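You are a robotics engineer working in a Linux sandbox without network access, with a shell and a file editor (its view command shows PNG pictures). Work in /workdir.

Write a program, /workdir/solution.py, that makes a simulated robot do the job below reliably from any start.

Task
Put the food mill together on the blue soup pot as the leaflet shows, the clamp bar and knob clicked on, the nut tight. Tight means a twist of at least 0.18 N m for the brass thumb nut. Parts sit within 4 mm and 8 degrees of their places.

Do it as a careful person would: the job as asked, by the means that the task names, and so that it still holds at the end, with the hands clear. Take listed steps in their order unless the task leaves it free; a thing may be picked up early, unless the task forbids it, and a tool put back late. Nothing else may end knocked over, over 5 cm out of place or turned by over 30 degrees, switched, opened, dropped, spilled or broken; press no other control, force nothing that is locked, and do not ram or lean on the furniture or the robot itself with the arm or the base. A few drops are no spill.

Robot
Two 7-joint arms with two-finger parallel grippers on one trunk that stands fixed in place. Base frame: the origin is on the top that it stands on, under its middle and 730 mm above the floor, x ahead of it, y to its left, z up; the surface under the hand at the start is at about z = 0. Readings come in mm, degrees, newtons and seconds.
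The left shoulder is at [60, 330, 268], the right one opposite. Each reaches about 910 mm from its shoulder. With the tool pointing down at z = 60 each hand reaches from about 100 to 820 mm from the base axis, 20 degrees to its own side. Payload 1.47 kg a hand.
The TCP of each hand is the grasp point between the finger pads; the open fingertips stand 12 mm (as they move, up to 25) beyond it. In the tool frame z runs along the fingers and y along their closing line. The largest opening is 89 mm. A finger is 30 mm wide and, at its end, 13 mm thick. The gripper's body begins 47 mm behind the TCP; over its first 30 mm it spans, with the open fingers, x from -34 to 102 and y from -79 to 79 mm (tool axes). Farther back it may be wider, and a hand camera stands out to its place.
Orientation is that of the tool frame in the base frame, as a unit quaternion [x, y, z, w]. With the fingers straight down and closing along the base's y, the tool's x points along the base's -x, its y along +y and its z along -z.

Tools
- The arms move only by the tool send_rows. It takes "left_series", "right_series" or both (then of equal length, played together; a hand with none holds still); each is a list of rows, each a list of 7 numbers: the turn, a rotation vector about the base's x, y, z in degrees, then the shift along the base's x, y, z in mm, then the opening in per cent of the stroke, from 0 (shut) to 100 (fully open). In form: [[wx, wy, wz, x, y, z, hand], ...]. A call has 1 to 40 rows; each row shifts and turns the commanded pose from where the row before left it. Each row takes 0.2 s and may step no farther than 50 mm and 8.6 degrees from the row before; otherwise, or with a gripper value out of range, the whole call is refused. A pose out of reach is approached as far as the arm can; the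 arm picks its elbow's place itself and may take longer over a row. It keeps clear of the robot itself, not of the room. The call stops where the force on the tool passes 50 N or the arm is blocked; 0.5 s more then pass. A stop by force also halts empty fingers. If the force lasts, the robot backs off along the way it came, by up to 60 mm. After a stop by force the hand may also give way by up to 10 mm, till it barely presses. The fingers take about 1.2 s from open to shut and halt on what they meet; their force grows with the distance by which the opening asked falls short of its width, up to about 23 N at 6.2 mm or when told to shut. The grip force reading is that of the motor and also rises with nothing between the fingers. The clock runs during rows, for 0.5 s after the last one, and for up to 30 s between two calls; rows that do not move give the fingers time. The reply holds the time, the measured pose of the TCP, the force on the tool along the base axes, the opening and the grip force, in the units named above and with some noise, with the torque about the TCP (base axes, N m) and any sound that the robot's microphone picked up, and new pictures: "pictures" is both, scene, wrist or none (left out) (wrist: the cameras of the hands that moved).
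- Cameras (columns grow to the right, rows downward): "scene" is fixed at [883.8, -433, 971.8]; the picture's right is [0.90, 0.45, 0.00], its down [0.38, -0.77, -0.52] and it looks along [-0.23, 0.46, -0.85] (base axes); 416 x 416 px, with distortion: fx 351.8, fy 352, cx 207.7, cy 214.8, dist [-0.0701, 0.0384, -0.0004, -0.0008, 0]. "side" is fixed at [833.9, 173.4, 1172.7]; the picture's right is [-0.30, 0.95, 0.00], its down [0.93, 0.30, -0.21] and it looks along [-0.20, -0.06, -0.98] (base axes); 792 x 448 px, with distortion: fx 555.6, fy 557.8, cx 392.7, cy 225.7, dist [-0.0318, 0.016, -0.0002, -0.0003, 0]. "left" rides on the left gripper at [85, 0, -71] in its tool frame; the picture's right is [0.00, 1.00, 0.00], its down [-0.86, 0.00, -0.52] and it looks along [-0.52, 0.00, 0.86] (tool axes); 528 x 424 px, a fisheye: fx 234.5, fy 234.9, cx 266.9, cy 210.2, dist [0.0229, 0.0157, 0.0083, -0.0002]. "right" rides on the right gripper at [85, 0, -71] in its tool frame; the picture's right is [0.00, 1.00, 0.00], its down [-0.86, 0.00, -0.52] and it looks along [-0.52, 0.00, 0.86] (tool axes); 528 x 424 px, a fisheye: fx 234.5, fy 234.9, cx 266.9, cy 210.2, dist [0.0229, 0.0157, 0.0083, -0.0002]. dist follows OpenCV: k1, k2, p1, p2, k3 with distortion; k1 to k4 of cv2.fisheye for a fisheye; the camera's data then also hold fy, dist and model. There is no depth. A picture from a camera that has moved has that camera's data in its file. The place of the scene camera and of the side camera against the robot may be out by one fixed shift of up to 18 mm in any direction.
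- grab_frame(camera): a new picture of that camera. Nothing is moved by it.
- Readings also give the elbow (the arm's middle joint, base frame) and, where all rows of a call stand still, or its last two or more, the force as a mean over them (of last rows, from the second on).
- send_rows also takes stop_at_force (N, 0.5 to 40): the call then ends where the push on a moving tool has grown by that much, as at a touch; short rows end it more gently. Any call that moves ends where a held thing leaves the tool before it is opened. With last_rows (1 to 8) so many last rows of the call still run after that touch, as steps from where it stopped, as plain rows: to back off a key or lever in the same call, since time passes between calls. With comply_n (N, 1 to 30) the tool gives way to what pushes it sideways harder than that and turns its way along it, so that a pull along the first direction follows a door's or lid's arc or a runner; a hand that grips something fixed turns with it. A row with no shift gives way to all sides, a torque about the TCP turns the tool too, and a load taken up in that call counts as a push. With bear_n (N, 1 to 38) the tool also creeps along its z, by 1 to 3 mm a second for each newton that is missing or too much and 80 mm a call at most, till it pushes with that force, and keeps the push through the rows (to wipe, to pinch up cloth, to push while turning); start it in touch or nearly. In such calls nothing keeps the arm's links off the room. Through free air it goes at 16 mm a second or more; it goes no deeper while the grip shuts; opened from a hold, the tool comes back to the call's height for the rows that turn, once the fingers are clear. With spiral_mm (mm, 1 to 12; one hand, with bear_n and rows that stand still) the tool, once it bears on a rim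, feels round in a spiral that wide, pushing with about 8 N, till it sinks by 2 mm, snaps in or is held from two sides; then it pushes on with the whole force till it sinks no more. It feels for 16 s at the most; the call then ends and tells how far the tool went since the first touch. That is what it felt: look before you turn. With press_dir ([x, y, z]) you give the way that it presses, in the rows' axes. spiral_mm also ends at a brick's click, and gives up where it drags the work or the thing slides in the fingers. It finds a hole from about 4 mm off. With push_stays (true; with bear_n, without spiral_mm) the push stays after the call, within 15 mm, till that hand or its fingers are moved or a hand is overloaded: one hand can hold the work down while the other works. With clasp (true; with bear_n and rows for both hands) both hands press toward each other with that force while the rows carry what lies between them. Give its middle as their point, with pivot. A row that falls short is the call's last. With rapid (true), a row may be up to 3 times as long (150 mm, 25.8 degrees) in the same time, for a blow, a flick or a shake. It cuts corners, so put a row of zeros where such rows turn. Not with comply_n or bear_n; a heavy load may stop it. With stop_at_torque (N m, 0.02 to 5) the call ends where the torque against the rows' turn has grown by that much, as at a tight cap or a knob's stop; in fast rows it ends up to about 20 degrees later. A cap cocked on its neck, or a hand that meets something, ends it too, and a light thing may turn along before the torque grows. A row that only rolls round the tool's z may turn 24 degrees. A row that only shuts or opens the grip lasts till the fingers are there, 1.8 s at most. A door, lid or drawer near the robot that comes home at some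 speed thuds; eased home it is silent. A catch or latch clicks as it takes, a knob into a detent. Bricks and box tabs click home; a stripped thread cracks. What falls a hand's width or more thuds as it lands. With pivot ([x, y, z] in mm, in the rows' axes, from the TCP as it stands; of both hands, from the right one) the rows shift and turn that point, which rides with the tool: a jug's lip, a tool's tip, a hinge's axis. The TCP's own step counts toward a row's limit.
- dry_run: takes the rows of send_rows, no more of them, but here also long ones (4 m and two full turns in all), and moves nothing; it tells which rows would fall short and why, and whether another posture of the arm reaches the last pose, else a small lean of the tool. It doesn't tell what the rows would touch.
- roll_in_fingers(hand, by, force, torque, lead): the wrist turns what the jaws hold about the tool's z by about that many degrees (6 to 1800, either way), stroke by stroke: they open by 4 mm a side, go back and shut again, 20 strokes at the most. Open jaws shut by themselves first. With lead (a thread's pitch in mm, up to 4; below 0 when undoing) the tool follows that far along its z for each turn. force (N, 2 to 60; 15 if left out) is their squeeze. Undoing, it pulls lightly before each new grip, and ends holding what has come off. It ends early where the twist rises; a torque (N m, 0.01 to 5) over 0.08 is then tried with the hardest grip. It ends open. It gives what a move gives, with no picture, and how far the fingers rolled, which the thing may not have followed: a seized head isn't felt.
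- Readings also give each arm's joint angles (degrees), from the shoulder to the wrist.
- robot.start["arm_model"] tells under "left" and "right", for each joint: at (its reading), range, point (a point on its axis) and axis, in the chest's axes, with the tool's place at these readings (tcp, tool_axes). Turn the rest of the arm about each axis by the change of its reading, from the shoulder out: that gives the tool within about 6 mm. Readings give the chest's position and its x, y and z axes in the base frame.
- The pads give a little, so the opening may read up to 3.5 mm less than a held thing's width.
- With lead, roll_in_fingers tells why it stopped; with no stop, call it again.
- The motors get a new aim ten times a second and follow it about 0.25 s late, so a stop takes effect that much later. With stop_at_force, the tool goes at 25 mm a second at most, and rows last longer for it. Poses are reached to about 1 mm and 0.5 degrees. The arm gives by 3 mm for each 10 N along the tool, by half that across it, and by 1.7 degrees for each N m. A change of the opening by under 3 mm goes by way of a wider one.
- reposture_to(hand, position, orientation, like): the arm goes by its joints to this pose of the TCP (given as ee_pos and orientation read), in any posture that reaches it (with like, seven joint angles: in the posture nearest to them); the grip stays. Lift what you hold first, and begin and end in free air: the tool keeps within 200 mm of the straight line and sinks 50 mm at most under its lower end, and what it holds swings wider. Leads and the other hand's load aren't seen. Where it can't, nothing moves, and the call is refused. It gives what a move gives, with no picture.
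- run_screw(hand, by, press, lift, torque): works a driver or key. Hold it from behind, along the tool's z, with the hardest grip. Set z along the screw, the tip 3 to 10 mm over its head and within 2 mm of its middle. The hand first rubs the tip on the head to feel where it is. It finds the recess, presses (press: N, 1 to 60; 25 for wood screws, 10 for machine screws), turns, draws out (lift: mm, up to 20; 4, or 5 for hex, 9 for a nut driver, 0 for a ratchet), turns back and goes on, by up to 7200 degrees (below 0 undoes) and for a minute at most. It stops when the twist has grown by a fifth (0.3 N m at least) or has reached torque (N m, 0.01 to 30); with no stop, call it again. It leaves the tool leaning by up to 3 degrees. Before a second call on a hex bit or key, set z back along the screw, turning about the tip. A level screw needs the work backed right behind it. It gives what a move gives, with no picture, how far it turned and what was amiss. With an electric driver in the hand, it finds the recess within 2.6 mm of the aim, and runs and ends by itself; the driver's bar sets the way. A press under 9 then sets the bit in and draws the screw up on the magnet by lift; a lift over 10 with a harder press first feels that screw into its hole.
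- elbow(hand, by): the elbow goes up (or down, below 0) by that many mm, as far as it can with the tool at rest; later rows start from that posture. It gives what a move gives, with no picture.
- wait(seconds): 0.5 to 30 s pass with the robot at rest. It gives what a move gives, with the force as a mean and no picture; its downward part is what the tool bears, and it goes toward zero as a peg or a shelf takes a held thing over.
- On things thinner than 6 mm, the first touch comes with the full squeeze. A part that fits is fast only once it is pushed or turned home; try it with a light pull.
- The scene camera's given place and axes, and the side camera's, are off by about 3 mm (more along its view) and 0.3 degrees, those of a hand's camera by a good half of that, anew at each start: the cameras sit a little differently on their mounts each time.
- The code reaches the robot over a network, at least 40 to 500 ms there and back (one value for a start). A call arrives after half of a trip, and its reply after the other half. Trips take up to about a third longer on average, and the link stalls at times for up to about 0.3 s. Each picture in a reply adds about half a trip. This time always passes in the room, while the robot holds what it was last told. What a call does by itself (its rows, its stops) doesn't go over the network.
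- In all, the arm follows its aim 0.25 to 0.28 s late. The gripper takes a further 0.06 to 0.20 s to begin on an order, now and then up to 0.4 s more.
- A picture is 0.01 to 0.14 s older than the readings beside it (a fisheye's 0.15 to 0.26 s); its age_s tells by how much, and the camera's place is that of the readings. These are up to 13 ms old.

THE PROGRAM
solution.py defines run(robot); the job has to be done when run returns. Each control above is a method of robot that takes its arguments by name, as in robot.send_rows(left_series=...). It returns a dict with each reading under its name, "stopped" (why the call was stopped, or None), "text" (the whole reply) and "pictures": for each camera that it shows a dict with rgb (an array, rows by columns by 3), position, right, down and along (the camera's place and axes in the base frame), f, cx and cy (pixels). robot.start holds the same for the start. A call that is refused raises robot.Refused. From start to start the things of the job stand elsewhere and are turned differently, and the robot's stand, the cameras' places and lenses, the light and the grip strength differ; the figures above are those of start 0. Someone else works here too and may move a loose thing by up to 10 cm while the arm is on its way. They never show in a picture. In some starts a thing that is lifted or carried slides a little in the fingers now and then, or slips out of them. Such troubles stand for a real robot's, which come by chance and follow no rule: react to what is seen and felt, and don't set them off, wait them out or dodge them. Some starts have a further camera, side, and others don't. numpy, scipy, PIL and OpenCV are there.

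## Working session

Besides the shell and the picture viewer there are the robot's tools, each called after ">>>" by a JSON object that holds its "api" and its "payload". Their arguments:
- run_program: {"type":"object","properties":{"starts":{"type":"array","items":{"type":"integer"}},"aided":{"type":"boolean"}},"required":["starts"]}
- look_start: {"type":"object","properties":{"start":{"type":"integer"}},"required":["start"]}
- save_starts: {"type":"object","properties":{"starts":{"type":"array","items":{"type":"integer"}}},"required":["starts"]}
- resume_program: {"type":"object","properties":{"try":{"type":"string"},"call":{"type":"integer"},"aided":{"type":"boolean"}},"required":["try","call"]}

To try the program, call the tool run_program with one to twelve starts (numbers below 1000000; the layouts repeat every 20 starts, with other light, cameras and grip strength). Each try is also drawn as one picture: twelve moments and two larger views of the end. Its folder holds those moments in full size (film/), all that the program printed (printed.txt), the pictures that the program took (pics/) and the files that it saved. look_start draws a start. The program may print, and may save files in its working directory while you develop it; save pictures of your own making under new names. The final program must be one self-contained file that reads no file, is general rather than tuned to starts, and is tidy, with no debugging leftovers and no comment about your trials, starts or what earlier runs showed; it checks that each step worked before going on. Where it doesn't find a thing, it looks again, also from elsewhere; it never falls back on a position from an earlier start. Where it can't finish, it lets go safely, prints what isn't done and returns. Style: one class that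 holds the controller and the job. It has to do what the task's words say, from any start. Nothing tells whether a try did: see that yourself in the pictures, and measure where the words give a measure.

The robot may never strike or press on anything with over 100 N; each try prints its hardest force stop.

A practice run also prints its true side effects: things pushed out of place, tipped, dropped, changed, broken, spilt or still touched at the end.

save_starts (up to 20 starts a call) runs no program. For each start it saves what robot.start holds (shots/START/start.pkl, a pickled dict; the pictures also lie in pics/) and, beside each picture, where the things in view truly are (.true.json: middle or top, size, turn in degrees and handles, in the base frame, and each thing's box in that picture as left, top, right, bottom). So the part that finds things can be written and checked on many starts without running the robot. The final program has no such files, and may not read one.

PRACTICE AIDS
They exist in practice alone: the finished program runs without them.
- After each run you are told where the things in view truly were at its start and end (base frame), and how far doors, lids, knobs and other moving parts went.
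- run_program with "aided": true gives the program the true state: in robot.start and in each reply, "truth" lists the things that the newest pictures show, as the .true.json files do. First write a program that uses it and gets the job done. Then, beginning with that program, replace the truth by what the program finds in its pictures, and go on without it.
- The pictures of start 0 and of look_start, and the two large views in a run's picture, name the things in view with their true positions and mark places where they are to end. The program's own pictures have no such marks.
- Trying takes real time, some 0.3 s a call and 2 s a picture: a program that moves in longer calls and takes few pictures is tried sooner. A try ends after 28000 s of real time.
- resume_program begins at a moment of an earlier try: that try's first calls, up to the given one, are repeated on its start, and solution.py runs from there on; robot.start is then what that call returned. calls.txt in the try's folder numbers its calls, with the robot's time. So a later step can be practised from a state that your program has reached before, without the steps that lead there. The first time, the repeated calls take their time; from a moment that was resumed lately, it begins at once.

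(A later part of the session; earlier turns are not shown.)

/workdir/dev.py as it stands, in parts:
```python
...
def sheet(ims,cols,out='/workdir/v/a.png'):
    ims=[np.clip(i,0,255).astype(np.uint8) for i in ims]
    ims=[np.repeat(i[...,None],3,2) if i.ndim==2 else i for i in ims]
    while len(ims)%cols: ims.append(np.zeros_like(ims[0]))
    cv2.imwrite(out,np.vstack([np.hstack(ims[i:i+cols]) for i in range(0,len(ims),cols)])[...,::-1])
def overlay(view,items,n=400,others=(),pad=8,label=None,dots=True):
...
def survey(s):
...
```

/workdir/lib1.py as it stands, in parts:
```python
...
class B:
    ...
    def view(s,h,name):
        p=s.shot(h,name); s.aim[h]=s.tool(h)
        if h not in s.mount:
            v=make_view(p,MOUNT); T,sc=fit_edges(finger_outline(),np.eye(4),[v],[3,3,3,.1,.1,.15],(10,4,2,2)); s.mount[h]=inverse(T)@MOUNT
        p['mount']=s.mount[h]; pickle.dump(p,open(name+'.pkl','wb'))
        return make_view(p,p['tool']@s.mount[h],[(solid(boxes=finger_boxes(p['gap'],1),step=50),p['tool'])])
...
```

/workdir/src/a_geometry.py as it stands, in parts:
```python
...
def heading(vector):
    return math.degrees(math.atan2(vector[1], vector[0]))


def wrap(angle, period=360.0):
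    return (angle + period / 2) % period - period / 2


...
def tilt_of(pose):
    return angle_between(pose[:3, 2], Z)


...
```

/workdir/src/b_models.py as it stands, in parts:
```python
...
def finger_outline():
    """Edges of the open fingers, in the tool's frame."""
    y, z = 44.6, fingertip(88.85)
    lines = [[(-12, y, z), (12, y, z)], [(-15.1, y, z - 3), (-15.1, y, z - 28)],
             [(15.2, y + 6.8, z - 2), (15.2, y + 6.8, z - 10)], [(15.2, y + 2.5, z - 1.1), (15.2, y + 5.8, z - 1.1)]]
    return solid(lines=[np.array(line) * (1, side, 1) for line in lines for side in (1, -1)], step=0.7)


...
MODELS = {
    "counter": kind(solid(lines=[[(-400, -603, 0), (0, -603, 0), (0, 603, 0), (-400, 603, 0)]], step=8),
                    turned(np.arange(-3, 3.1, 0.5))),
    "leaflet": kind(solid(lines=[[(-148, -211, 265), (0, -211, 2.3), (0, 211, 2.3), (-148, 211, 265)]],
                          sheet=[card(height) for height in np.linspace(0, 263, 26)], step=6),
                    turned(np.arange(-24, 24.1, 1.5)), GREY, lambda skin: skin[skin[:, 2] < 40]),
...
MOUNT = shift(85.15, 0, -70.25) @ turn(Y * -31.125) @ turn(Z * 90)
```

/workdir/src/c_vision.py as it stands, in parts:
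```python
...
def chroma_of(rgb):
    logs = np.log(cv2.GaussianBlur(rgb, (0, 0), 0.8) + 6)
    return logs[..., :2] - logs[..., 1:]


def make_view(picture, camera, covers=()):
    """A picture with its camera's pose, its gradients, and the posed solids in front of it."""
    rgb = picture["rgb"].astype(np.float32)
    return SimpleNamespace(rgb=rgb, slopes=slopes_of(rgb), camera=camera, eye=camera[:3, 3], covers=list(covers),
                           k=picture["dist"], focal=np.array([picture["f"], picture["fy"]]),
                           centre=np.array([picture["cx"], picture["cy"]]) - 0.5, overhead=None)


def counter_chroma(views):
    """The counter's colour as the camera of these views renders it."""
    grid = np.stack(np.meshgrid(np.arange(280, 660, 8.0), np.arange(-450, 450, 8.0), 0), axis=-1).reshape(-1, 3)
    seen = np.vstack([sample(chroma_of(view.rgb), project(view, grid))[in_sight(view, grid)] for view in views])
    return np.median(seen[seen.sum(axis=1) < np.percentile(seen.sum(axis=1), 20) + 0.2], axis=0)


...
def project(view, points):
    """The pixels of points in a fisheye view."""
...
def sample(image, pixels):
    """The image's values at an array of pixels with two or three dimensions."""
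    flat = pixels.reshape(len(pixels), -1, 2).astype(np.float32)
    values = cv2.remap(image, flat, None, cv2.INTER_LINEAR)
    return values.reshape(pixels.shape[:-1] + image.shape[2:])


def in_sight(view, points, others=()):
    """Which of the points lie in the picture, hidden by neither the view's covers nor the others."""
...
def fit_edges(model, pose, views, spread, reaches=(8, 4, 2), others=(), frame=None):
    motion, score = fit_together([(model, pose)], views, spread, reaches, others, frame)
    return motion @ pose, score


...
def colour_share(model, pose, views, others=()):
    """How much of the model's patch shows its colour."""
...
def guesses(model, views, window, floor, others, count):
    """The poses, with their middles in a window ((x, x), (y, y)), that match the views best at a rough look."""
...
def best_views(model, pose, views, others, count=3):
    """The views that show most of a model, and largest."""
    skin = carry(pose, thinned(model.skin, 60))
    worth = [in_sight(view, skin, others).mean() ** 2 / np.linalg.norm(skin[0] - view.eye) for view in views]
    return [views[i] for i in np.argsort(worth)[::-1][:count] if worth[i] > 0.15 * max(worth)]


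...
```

```bash
cd /workdir && cat > t11.py <<'EOF'
from dev import *
FREE=(6,6,6,12,12,12); ims=[]
for s,n in ((3,'paddle'),(13,'paddle'),(14,'paddle'),(7,'crank'),(8,'crank'),(2,'crank'),(14,'crank'),(18,'pot')):
    V,T,P=survey(s); m=MODELS[n]; t=T[n]; c=np.array(t['centre'])
    G=guesses(m,V,((c[0]-40,c[0]+40),(c[1]-40,c[1]+40)),4,[],8); R=[]
    for g in G:
        u=best_views(m,g,V,[]); p,sc=fit_edges(m,g,u,FREE,(6,4,2,2)); R.append((sc*min(1,.1+1.4*colour_share(m,p,u)),sc,colour_share(m,p,u),p,u))
    print(s,n,t['tilt'],[(round(r[1],2),round(r[2],2),round(tilt_of(r[3])),round(wrap(heading(r[3][:3,0])-t['yaw']))) for r in R])
    r=max(R,key=lambda r:r[0]); ims+=[overlay(v,[(m,r[3])],260,label=f'{s}') for v in (r[4]*3)[:3]]
sheet(ims,6)
EOF
python3 t11.py
```

```text
3 paddle 21 [(0.42, 0.27, 20, 50), (0.52, 0.29, 20, -1), (0.52, 0.29, 20, -1), (0.46, 0.28, 21, -49), (0.32, 0.27, 11, -1), (0.2, 0.23, 14, 8), (0.17, 0.25, 19, 2), (0.16, 0.23, 18, 36)]
13 paddle 16 [(0.49, 0.35, 16, 14), (0.57, 0.34, 16, -1), (0.45, 0.35, 16, 38), (0.27, 0.36, 3, 110), (0.38, 0.36, 16, 109), (0.24, 0.32, 12, 9), (0.15, 0.35, 16, 84), (0.11, 0.33, 16, 79)]
14 paddle 0 [(0.59, 0.61, 0, 0), (0.43, 0.65, 0, -79), (0.48, 0.64, 0, -52), (0.55, 0.62, 0, -12), (0.54, 0.61, 0, 14), (0.16, 0.59, 18, -85), (0.24, 0.52, 124, -5), (0.15, 0.58, 23, 163)]
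7 crank 12 [(0.52, 0.29, 12, 0), (0.52, 0.29, 10, 0), (0.32, 0.24, 89, 9), (0.52, 0.29, 11, 0), (0.41, 0.25, 22, -1), (0.39, 0.33, 84, 1), (0.2, 0.36, 87, -170), (0.31, 0.13, 73, 146)]
8 crank 0 [(0.53, 0.2, 2, 0), (0.52, 0.2, 2, 0), (0.52, 0.2, 2, 1), (0.52, 0.2, 3, 0), (0.43, 0.2, 5, -4), (0.29, 0.16, 13, 88), (0.23, 0.16, 20, 108), (0.3, 0.16, 12, 85)]
2 crank 0 [(0.43, 0.8, 6, 1), (0.36, 0.81, 18, -1), (0.37, 0.83, 12, 0), (0.34, 0.81, 79, 4), (0.39, 0.81, 4, -1), (0.29, 0.8, 97, 11), (0.24, 0.72, 106, -22), (0.24, 0.69, 96, 174)]
14 crank 0 [(0.52, 0.6, 1, 1), (0.28, 0.57, 88, -11), (0.51, 0.61, 3, 1), (0.48, 0.59, 11, -1), (0.36, 0.6, 89, 0), (0.29, 0.45, 95, -169), (0.24, 0.54, 38, 153), (0.27, 0.53, 89, 119)]
18 pot 0 [(0.65, 0.81, 1, -162), (0.18, 0.27, 1, -162), (0.17, 0.28, 4, -162)]
```

View /workdir/v/a.png

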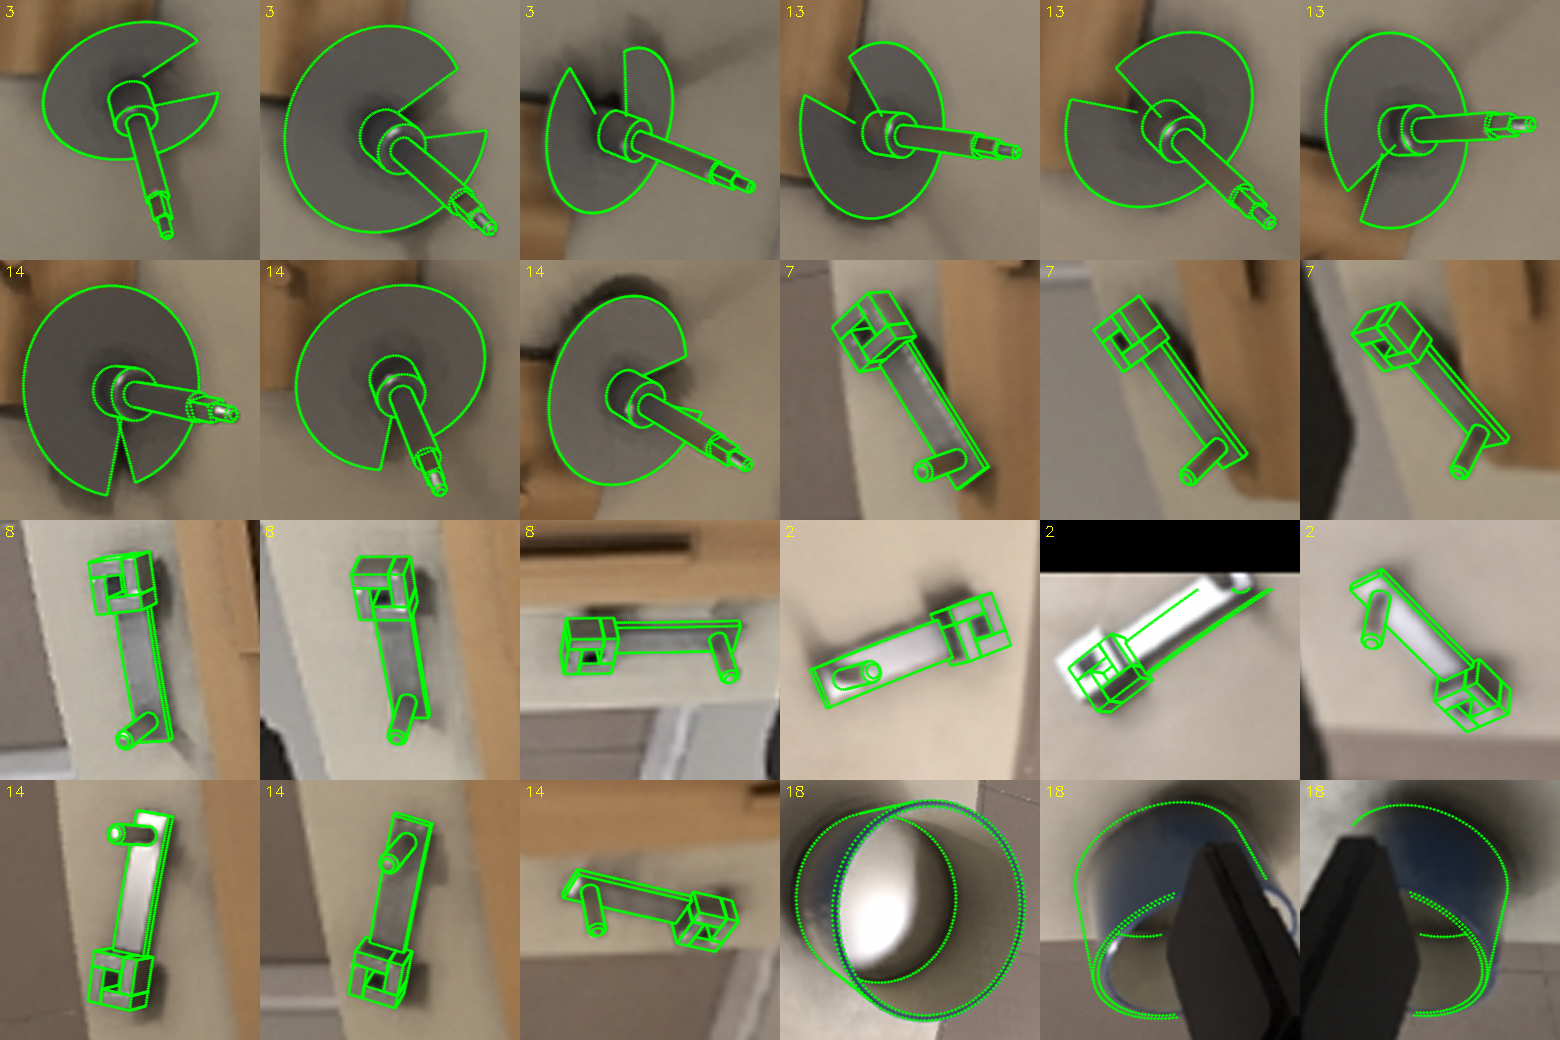

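```bash
cd /workdir && cat > t12.py <<'EOF'
from dev import *
for s in range(20):
    V,T,P=survey(s); o=[]
    for k in (0,1):
        vs=[make_view(p,MOUNT) for p in P[k::2]]; sp=[3,3,3,.1,.1,.15]
        A,sa=fit_edges(finger_outline(),np.eye(4),vs,sp,(10,4,2,2))
        d=[np.linalg.norm(fit_edges(finger_outline(),np.eye(4),[v],sp,(10,4,2,2))[0][:3,3]-A[:3,3]) for v in vs]
        grid = np.stack(np.meshgrid(np.arange(280, 660, 8.0), np.arange(-450, 450, 8.0), 0), axis=-1).reshape(-1, 3)
        seen = np.vstack([sample(chroma_of(view.rgb), project(view, grid))[in_sight(view, grid)] for view in V[k::2]])
        h=np.histogram(seen[:,1],np.arange(-.2,.3,.01)); 
        o.append(f'{A[:3,3]} {sa:.2f} {np.round(d,1)} c {counter_chroma(V[k::2])[1]:.2f} mode {h[1][np.convolve(h[0],[1,2,3,2,1],"same").argmax()]+.005:.2f}')
    print(s,*o)
EOF
python3 t12.py | sed 's/  */ /g'
```

```text
0 [ 1.65 -1.23 -1.86] 0.94 [0.1 0.1 0. 0.1] c 0.12 mode 0.13 [ 1.25 -1. 0.62] 0.89 [0.1 0.1 0.1 0. ] c 0.13 mode 0.13
1 [ 0.84 -0.19 -1.43] 0.95 [0. 0.1 0. 0. ] c 0.07 mode 0.08 [ 0.1 0.76 -1.53] 0.86 [0.1 0.2 0.1 0.1] c 0.09 mode 0.10
2 [ 1.18 -1.42 0.18] 0.93 [0. 0. 0. 0.] c 0.10 mode 0.12 [ 1.49 2.06 -4.2 ] 0.84 [0.1 0.3 0.1 0.1] c 0.12 mode 0.13
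3 [ 3.12 -1.46 -2.46] 0.94 [0.1 0.1 0. 0.1] c 0.10 mode 0.11 [-0.19 0.1 -0.79] 0.88 [0.1 0.1 0. 0.1] c 0.10 mode 0.10
4 [-0.14 -0.41 0.1 ] 0.94 [0. 0.1 0. 0. ] c 0.07 mode 0.08 [ 0.62 0.49 -1.75] 0.85 [0.2 0.2 0.1 0.1] c 0.05 mode 0.06
5 [ 0.06 -0.52 0.65] 0.91 [0.1 0.1 0. 0. ] c 0.14 mode 0.16 [ 0.47 1.66 -2.06] 0.88 [0.1 0.1 0.1 0. ] c 0.14 mode 0.14
6 [ 1.58 0.21 -1.34] 0.94 [0. 0.1 0. 0. ] c 0.12 mode 0.14 [ 1.35 1.05 -2.38] 0.88 [0.1 0.3 0. 0. ] c 0.13 mode 0.14
7 [-0.81 0.23 -0.23] 0.94 [0. 0.1 0.1 0. ] c 0.14 mode 0.15 [ 0.48 -1.1 -1.22] 0.85 [0.1 0.1 0.1 0.1] c 0.11 mode 0.12
8 [ 0.38 0.71 -3.04] 0.95 [0. 0. 0. 0.] c 0.06 mode 0.09 [ 0.34 -1.12 0.3 ] 0.88 [0.1 0.1 0.1 0.1] c 0.10 mode 0.11
9 [ 0.67 2.83 -2.26] 0.92 [0. 0.1 0. 0.1] c 0.09 mode 0.12 [-1.52 2.14 0.46] 0.89 [0.1 0.1 0.1 0.1] c 0.07 mode 0.07
10 [ 2.07 -0.01 0.86] 0.94 [0.1 0. 0. 0. ] c 0.08 mode 0.09 [ 3.73 1.21 -4.25] 0.90 [0.1 0.2 5.2 0.1] c 0.06 mode 0.07
11 [-0.19 0.52 -1.57] 0.94 [0. 0.1 0. 0. ] c 0.18 mode 0.19 [ 2.56 -0.85 0.14] 0.88 [0.1 0.1 0.1 0. ] c 0.15 mode 0.16
12 [ 1.63 0.35 -2.33] 0.95 [0. 0.1 0. 0.1] c 0.15 mode 0.16 [-1.79 -0.42 0.59] 0.90 [0.1 0.1 0.1 0.1] c 0.11 mode 0.12
13 [ 0.61 -0.16 -1.57] 0.93 [0. 0.1 0. 0. ] c 0.11 mode 0.14 [ 2.21 1.94 -1.38] 0.87 [0.2 0.2 0.1 0.1] c 0.11 mode 0.12
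14 [ 1.84 0.81 -3.26] 0.94 [0. 0.1 0. 0.1] c 0.16 mode 0.18 [-0.26 2.25 1.12] 0.87 [0.1 0.1 0.1 0.1] c 0.16 mode 0.17
15 [-2.45 -1.26 2.5 ] 0.95 [0. 0.1 0.1 0.1] c 0.07 mode 0.08 [ 1.01 -0.28 -1.64] 0.89 [0.1 0.1 0.1 0. ] c 0.07 mode 0.07
16 [ 2.84 -1.11 -2.8 ] 0.89 [0.1 0.2 0. 0.1] c 0.12 mode 0.13 [ 1.45 -1.08 -0.62] 0.84 [0.2 0.2 0.2 0.2] c 0.15 mode 0.15
17 [ 0.61 0.45 -0.92] 0.94 [0.1 0. 0. 0.1] c 0.15 mode 0.17 [-0.48 0.77 -2.29] 0.88 [0.1 0.2 0. 0.1] c 0.13 mode 0.14
18 [1.42 0.54 0.19] 0.94 [0.1 0. 0. 0. ] c 0.09 mode 0.11 [ 0.86 -0.28 -0.49] 0.88 [0. 0.1 0.1 0.1] c 0.10 mode 0.11
19 [ 0.7 0.03 -0.39] 0.93 [0.1 0.1 0. 0. ] c 0.10 mode 0.11 [ 0.61 1.32 -3.2 ] 0.88 [0.1 0.2 0.1 0. ] c 0.11 mode 0.12
```

```bash
cd /workdir; ls; ls src runs; wc -l src/*.py dev.py; cat mk.sh
```

```text
cal.pkl
cal2.pkl
cal3.pkl
cam.py
dev.py
exp.py
exp1.py
exp2.py
exp3.py
exp4.py
lib0.py
lib1.py
mk.sh
old
pics
runs
sheet.py
shots
solution.py
src
start0
t1.py
t10.py
t11.py
t12.py
t2.py
t3.py
t4.py
t5.py
t6.py
t7.py
t8.py
t9.py
v
runs:
002_start0
003_start0
004_start8
005_start0
005_start20
005_start40
006_start8
007_start8
008_start8
009_start8
010_start0
010_start1
010_start2
010_start3
010_start4
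010_start5
010_start6
010_start7
010_start8
010_start9
011_start10
011_start11
011_start12
011_start13
011_start14
011_start15
011_start16
011_start17
011_start18
011_start19

src:
a_geometry.py
b_models.py
c_vision.py
  230 src/a_geometry.py
   92 src/b_models.py
  264 src/c_vision.py
  109 dev.py
  695 total
cat src/a_geometry.py src/b_models.py src/c_vision.py lib1.py exp.py > solution.py
```

```bash
cd /workdir; cat src/a_geometry.py src/b_models.py
```

```text
"""Put the food mill together on the blue soup pot.

Lengths are in mm and angles in degrees. A pose is a 4 x 4 matrix. Every part has a small solid
model, whose pose is found by fitting the model's edges to the hand cameras' pictures.
"""
import functools
import itertools
import math
from types import SimpleNamespace

import cv2
import numpy as np
from scipy.spatial.transform import Rotation

# ---------------------------------------------------------------------------------------- poses

X, Y, Z = np.eye(3)


def unit(v):
    return v / (np.linalg.norm(v, axis=-1, keepdims=True) + 1e-12)


def shift(x=0.0, y=0.0, z=0.0):
    pose = np.eye(4)
    pose[:3, 3] = x, y, z
    return pose


def turn(vector):
    """The pose that turns by a rotation vector."""
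    pose = np.eye(4)
    pose[:3, :3] = cv2.Rodrigues(np.radians(np.asarray(vector, float)))[0]
    return pose


def inverse(pose):
    return np.linalg.inv(pose)


def carry(pose, points):
    return np.asarray(points, float) @ pose[:3, :3].T + pose[:3, 3]


def rotation_of(pose):
    return Rotation.from_matrix(pose[:3, :3]).as_rotvec(degrees=True)


def placed(pose, position):
    """The same orientation at another position."""
    pose = pose.copy()
    pose[:3, 3] = position
    return pose


def heading(vector):
    return math.degrees(math.atan2(vector[1], vector[0]))


def wrap(angle, period=360.0):
    return (angle + period / 2) % period - period / 2


def angle_between(a, b):
    return math.degrees(math.acos(np.clip(unit(a) @ unit(b), -1, 1)))


def tilt_of(pose):
    return angle_between(pose[:3, 2], Z)


def swing(a, b):
    """The shortest turn from direction a to direction b."""
    axis = np.cross(a, b)
    if np.linalg.norm(axis) < 1e-9:
        axis = np.cross(a, X if abs(a[0]) < 0.9 else Y)
    return turn(unit(axis) * angle_between(a, b))


def yaw_of(pose):
    return heading((swing(pose[:3, 2], Z) @ pose)[:3, 0])


def level(position, yaw=0.0):
    return placed(turn(Z * yaw), position)


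def apart(a, b):
    return float(np.linalg.norm(a[:3, 3] - b[:3, 3]))


# --------------------------------------------------------------------------------------- solids


def lathe(profile, frame=shift()):
    """A solid of revolution from an anticlockwise (r, z) outline, about the frame's z."""
    start = np.array(profile, float)
    end = np.roll(start, -1, axis=0)
    normal = unit((end - start) @ np.array([[0.0, -1.0], [1.0, 0.0]]))
    return SimpleNamespace(frame=frame, back=inverse(frame), start=start, end=end, normal=normal)


def rod(radius, bottom, top, frame=shift()):
    return lathe([(0, bottom), (radius, bottom), (radius, top), (0, top)], frame)


def tube(bore, radius, bottom, top):
    return lathe([(bore, bottom), (radius, bottom), (radius, top), (bore, top)])


def box(xs, ys, zs):
    return np.array([xs, ys, zs], float).T


def solid(lathes=(), boxes=(), lines=(), sheet=(), step=1.5):
    """A model: solids of revolution, boxes, further edges as polylines, and points of a thin sheet."""
    segments = [(a, b) for line in lines for a, b in zip(line[:-1], line[1:])]
    for low, high in boxes:
        corners = [np.where(pick, high, low) for pick in itertools.product((0, 1), repeat=3)]
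        segments += [(a, b) for a, b in itertools.combinations(corners, 2) if np.sum(a != b) == 1]
    points, tangents = [np.zeros((0, 3))], [np.zeros((0, 3))]
    for a, b in segments:
        a, b = np.array(a, float), np.array(b, float)
        points.append(between(a, b, step))
        tangents.append(np.tile(unit(b - a), (len(points[-1]), 1)))
    model = SimpleNamespace(lathes=list(lathes), boxes=list(boxes), step=step,
                            points=np.vstack(points), tangents=np.vstack(tangents))
    model.skin = np.vstack([surface(model, 2.5 * step), *sheet])
    model.middle = (model.skin.min(axis=0) + model.skin.max(axis=0)) / 2
    model.radius = np.linalg.norm(model.skin - model.middle, axis=1).max()
    return model


def between(a, b, step):
    count = max(1, round(np.linalg.norm(b - a) / step))
    return a + (b - a) * ((np.arange(count) + 0.5) / count)[:, None]


def ring(radius, z, step):
    """Points and tangents of a circle about the z axis."""
    angle = np.linspace(0, 2 * np.pi, max(8, round(2 * np.pi * radius / step)), endpoint=False)
    cos, sin = np.cos(angle), np.sin(angle)
    return np.c_[radius * cos, radius * sin, z + 0 * cos], np.c_[-sin, cos, 0 * cos]


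def lathe_edges(body, eye, step):
    """The creases and outlines of a solid of revolution as seen from eye."""
    eye = carry(body.back, eye)
    reach, bearing = math.hypot(eye[0], eye[1]) + 1e-9, math.atan2(eye[1], eye[0])
    points, tangents = [], []
    for i, ((r0, z0), (r1, z1), normal) in enumerate(zip(body.start, body.end, body.normal)):
        if r0 > 0:
            circle, along = ring(r0, z0, step)
            before = body.normal[i - 1]
            if before @ normal > 0.8:
                sight = np.c_[circle[:, :2] @ eye[:2] / r0 - r0, eye[2] - circle[:, 2]]
                outline = (sight @ before) * (sight @ normal) < 0
                circle, along = circle[outline], along[outline]
            points.append(circle)
            tangents.append(along)
        if normal[0] > 1e-6:
            cos = (r0 + normal[1] / normal[0] * (z0 - eye[2])) / reach
            for angle in (bearing - math.acos(cos), bearing + math.acos(cos)) if abs(cos) < 1 else ():
                out = np.array([math.cos(angle), math.sin(angle), 0.0])
                a, b = out * (r0 + 0.02) + Z * z0, out * (r1 + 0.02) + Z * z1
                points.append(between(a, b, step))
                tangents.append(np.tile(unit(b - a), (len(points[-1]), 1)))
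    return carry(body.frame, np.vstack(points)), np.vstack(tangents) @ body.frame[:3, :3].T


def hidden(model, points, eye):
    """Which of the points the model hides from eye (all in the model's frame)."""
    result = np.zeros(len(points), bool)
    length = np.linalg.norm(eye - points, axis=1, keepdims=True)
    with np.errstate(all="ignore"):
        for low, high in model.boxes:
            way = (eye - points) / length
            t0, t1 = (low + 0.02 - points) / way, (high - 0.02 - points) / way
            enter = np.maximum(np.minimum(t0, t1).max(axis=1), 0)
            result |= np.minimum(np.maximum(t0, t1).min(axis=1), length[:, 0]) > enter + 0.3
        for body in model.lathes:
            p = carry(body.back, points)
            way = (carry(body.back, eye) - p) / length
            (r0, z0), (r1, z1) = body.start.T, body.end.T
            z1 = np.where(z1 == z0, z0 + 1e-3, z1)
            slope = (r1 - r0) / (z1 - z0)
            r, dr = r0 + slope * (p[:, 2:] - z0), slope * way[:, 2:]
            a = (way[:, :2] ** 2).sum(axis=1, keepdims=True) - dr * dr
            b = (p[:, :2] * way[:, :2]).sum(axis=1, keepdims=True) - r * dr
            c = (p[:, :2] ** 2).sum(axis=1, keepdims=True) - r * r
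            root = np.sqrt(b * b - a * c)
            for t in ((-b - root) / a, (-b + root) / a):
                share = (p[:, 2:] + t * way[:, 2:] - z0) / (z1 - z0)
                result |= ((t > 0.5) & (t < length) & (share > 0) & (share < 1) & (r0 + r1 > 0)).any(axis=1)
    return result


def visible_edges(model, eye):
    parts = [(model.points, model.tangents)] + [lathe_edges(body, eye, model.step) for body in model.lathes]
    points, tangents = np.vstack([p for p, _ in parts]), np.vstack([t for _, t in parts])
    seen = ~hidden(model, points, eye)
    return points[seen], tangents[seen]


def distance(model, points):
    """The distance of points from the model's surface, below zero inside a box."""
    result = np.full(len(points), np.inf)
    for low, high in model.boxes:
        out = np.maximum(low - points, points - high)
        result = np.minimum(result, np.linalg.norm(np.maximum(out, 0), axis=1) + np.minimum(out.max(axis=1), 0))
    for body in model.lathes:
        p = carry(body.back, points)
        flat = np.c_[np.hypot(p[:, 0], p[:, 1]), p[:, 2]][:, None] - body.start
        edge = body.end - body.start
        share = np.clip((flat * edge).sum(axis=2) / (edge * edge).sum(axis=1), 0, 1)
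        result = np.minimum(result, np.linalg.norm(flat - share[..., None] * edge, axis=2).min(axis=1))
    return result


def surface(model, step):
    """Points spread over the model's surface."""
    points = [model.points[::max(1, round(step / model.step))]]
    for low, high in model.boxes:
        axes = [np.linspace(a, b, 2 + int((b - a) / step)) for a, b in zip(low, high)]
        grid = np.stack(np.meshgrid(*axes), axis=-1).reshape(-1, 3)
        points.append(grid[((grid == low) | (grid == high)).any(axis=1)])
    for body in model.lathes:
        for a, b in zip(body.start, body.end):
            points += [carry(body.frame, ring(r, z, step)[0]) for r, z in [a, *between(a, b, step)] if r > 0]
    return np.vstack(points)


# --------------------------------------------------------------------------------------- models

RED, BRASS, GREY, WOOD, BUSY = range(6, 11)
AROUND = range(0, 360, 15)


def fingertip(gap):
    """How far the fingertips stand beyond the TCP at this opening."""
    return math.sqrt(55.3 ** 2 - (gap / 2 - 9) ** 2) - 30.2


def finger_outline():
    """Edges of the open fingers, in the tool's frame."""
    y, z = 44.6, fingertip(88.85)
    lines = [[(-12, y, z), (12, y, z)], [(-15.1, y, z - 3), (-15.1, y, z - 28)],
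             [(15.2, y + 6.8, z - 2), (15.2, y + 6.8, z - 10)], [(15.2, y + 2.5, z - 1.1), (15.2, y + 5.8, z - 1.1)]]
    return solid(lines=[np.array(line) * (1, side, 1) for line in lines for side in (1, -1)], step=0.7)


def finger_boxes(gap, margin=0.0):
    y, z = gap / 2, fingertip(gap)
    half = [box((-15, 15), (y, y + 7), (z - 44, z)), box((-15, 15), (y + 7, y + 14), (z - 44, z - 13)),
            box((-19, 19), (y + 1, y + 24), (-47, z - 40))]
    return [np.sort(b * (1, side, 1), axis=0) + np.array([[-margin], [margin]]) for b in half for side in (1, -1)]


def blade(radius, count):
    """Points of the paddle's blade, which rises anticlockwise from the paddle's x axis."""
    angle = np.radians(np.linspace(0, 330.5, count))
    return np.c_[radius * np.cos(angle), radius * np.sin(angle), 2 + 3.4 * angle]


def card(height):
    """A level line across the leaflet's leaning card."""
    return between(np.array([-0.563 * height, -211, 2.3 + height]), np.array([-0.563 * height, 211, 2.3 + height]), 12)


def turned(yaws, *rests):
    return [turn(Z * yaw) @ turn(rest) for rest in rests or [(0, 0, 0)] for yaw in yaws]


def kind(model, rests, colour=None, patch=lambda skin: skin):
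    """Give a model the ways it may lie, and the colour that a patch of its skin shows."""
    model.rests, model.colour, model.patch = rests, colour, patch(model.skin)
    return model


UPRIGHT = turned([0])
BOARD = box((-139, 139), (-149.5, 149.5), (0, 8.5))
MODELS = {
    "counter": kind(solid(lines=[[(-400, -603, 0), (0, -603, 0), (0, 603, 0), (-400, 603, 0)]], step=8),
                    turned(np.arange(-3, 3.1, 0.5))),
    "leaflet": kind(solid(lines=[[(-148, -211, 265), (0, -211, 2.3), (0, 211, 2.3), (-148, 211, 265)]],
                          sheet=[card(height) for height in np.linspace(0, 263, 26)], step=6),
                    turned(np.arange(-24, 24.1, 1.5)), GREY, lambda skin: skin[skin[:, 2] < 40]),
    "board": kind(solid(boxes=[BOARD], step=6), turned(range(0, 180, 2)), WOOD, lambda skin: skin[skin[:, 2] > 8]),
    "fittings": kind(solid([rod(5.4, 9, 29, shift(-64, 75))],
                           [box((104.5, 115.5), (-45.5, 45.5), (9, 14))]), UPRIGHT),
    "pot": kind(solid([lathe([(0, 0), (70.1, 0), (70.6, 88.8), (66.9, 88.4), (66.8, 5.5), (0, 5.5)])], step=3),
                UPRIGHT, GREY, lambda skin: skin[skin[:, 2] > 88]),
    "hopper": kind(solid([lathe([(52.7, 0), (62, 0), (67, 19), (77.9, 19), (77.9, 21.5), (69.5, 21.5), (84.6, 68.6),
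                                 (82.6, 70.8), (61.2, 2), (52.7, 2)]),
                          lathe([(0, 96), (7.5, 96), (9.5, 112), (9.5, 158), (5.5, 166), (0, 166)],
                                shift(z=47.5) @ turn(Y * 90))],
                         [box((80, 96), (-8, 8), (46, 50))], step=3),
                   turned(range(0, 360, 6)), RED, lambda skin: skin[skin[:, 0] > 100]),
    "disc": kind(solid([rod(58.4, 0, 3), lathe([(0, 3), (5.8, 3), (5.8, 23), (4, 25.7), (0, 25.7)])], step=2),
                 UPRIGHT + turned(AROUND[::2], Y * 10, Y * 159), GREY),
    "paddle": kind(solid([rod(13, 10, 31), rod(6.25, 31, 88),
                          lathe([(0, 101.3), (3, 101.3), (3, 111.2), (1.7, 112.7), (0, 112.7)])],
                         [box((-3.8, 3.8), (-3.8, 3.8), (88, 101.3))], [[(13, 0, 2), *blade(54, 121), (11.3, -6.4, 21.6)]],
                         [blade(radius, radius) for radius in range(18, 54, 6)]),
                   turned(AROUND[::2], Y * 0, Y * 18, Y * -18, X * 18, X * -18) + turned(AROUND, Y * 116, Y * -116),
                   GREY, lambda skin: skin[skin[:, 2] < 25]),
    "spring": kind(solid([tube(7.4, 9.4, 1, 29)], step=1), UPRIGHT + turned(AROUND[:12], Y * 90), BUSY),
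    "bar": kind(solid([tube(7.5, 13.7, 9.5, 30.3)],
                      [box(sorted((9 * side, 90 * side)), (-10.7, 10.7), (10, 15.6)) for side in (1, -1)]
                      + [box(sorted((87 * side, 90 * side)), (-10.2, 10.2), (0, 10)) for side in (1, -1)]),
                turned(range(0, 180, 5), X * 0, X * 180) + turned(range(0, 360, 6), X * 90), RED),
    "crank": kind(solid([lathe([(0, 3.5), (3.9, 3.5), (3.9, 28.2), (2.6, 29.7), (0, 29.7)], shift(62))],
                        [box((-11, 4.5), (4.5, 11), (0, 13.8)), box((4.5, 11), (-4.5, 11), (0, 13.8)),
                         box((-4.5, 11), (-11, -4.5), (0, 13.8)), box((-11, -4.5), (-11, 4.5), (0, 13.8)),
                         box((11, 71.6), (-8, 8), (0, 3.5))], step=1),
                  turned(range(0, 360, 10), Y * 0, Y * 14, Y * -14, X * 25, X * -25, X * 90, X * -90, Y * 165), GREY),
    "nut": kind(solid([lathe([(3.15, 0), (13.2, 0), (13.2, 14.9), (12.7, 15.6), (3.15, 15.6)])], step=1),
                UPRIGHT + turned(AROUND[::3], Y * 30) + turned(AROUND[:12], Y * 90), BRASS),
    "knob": kind(solid([lathe([(0, 0), (9, 0), (12.1, 10.6), (12.9, 22.3), (11.9, 33.1), (5.3, 37.7), (0, 38)])], step=1),
                 UPRIGHT + turned(AROUND, Y * 90), RED),
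}
MOUNT = shift(85.15, 0, -70.25) @ turn(Y * -31.125) @ turn(Z * 90)
```

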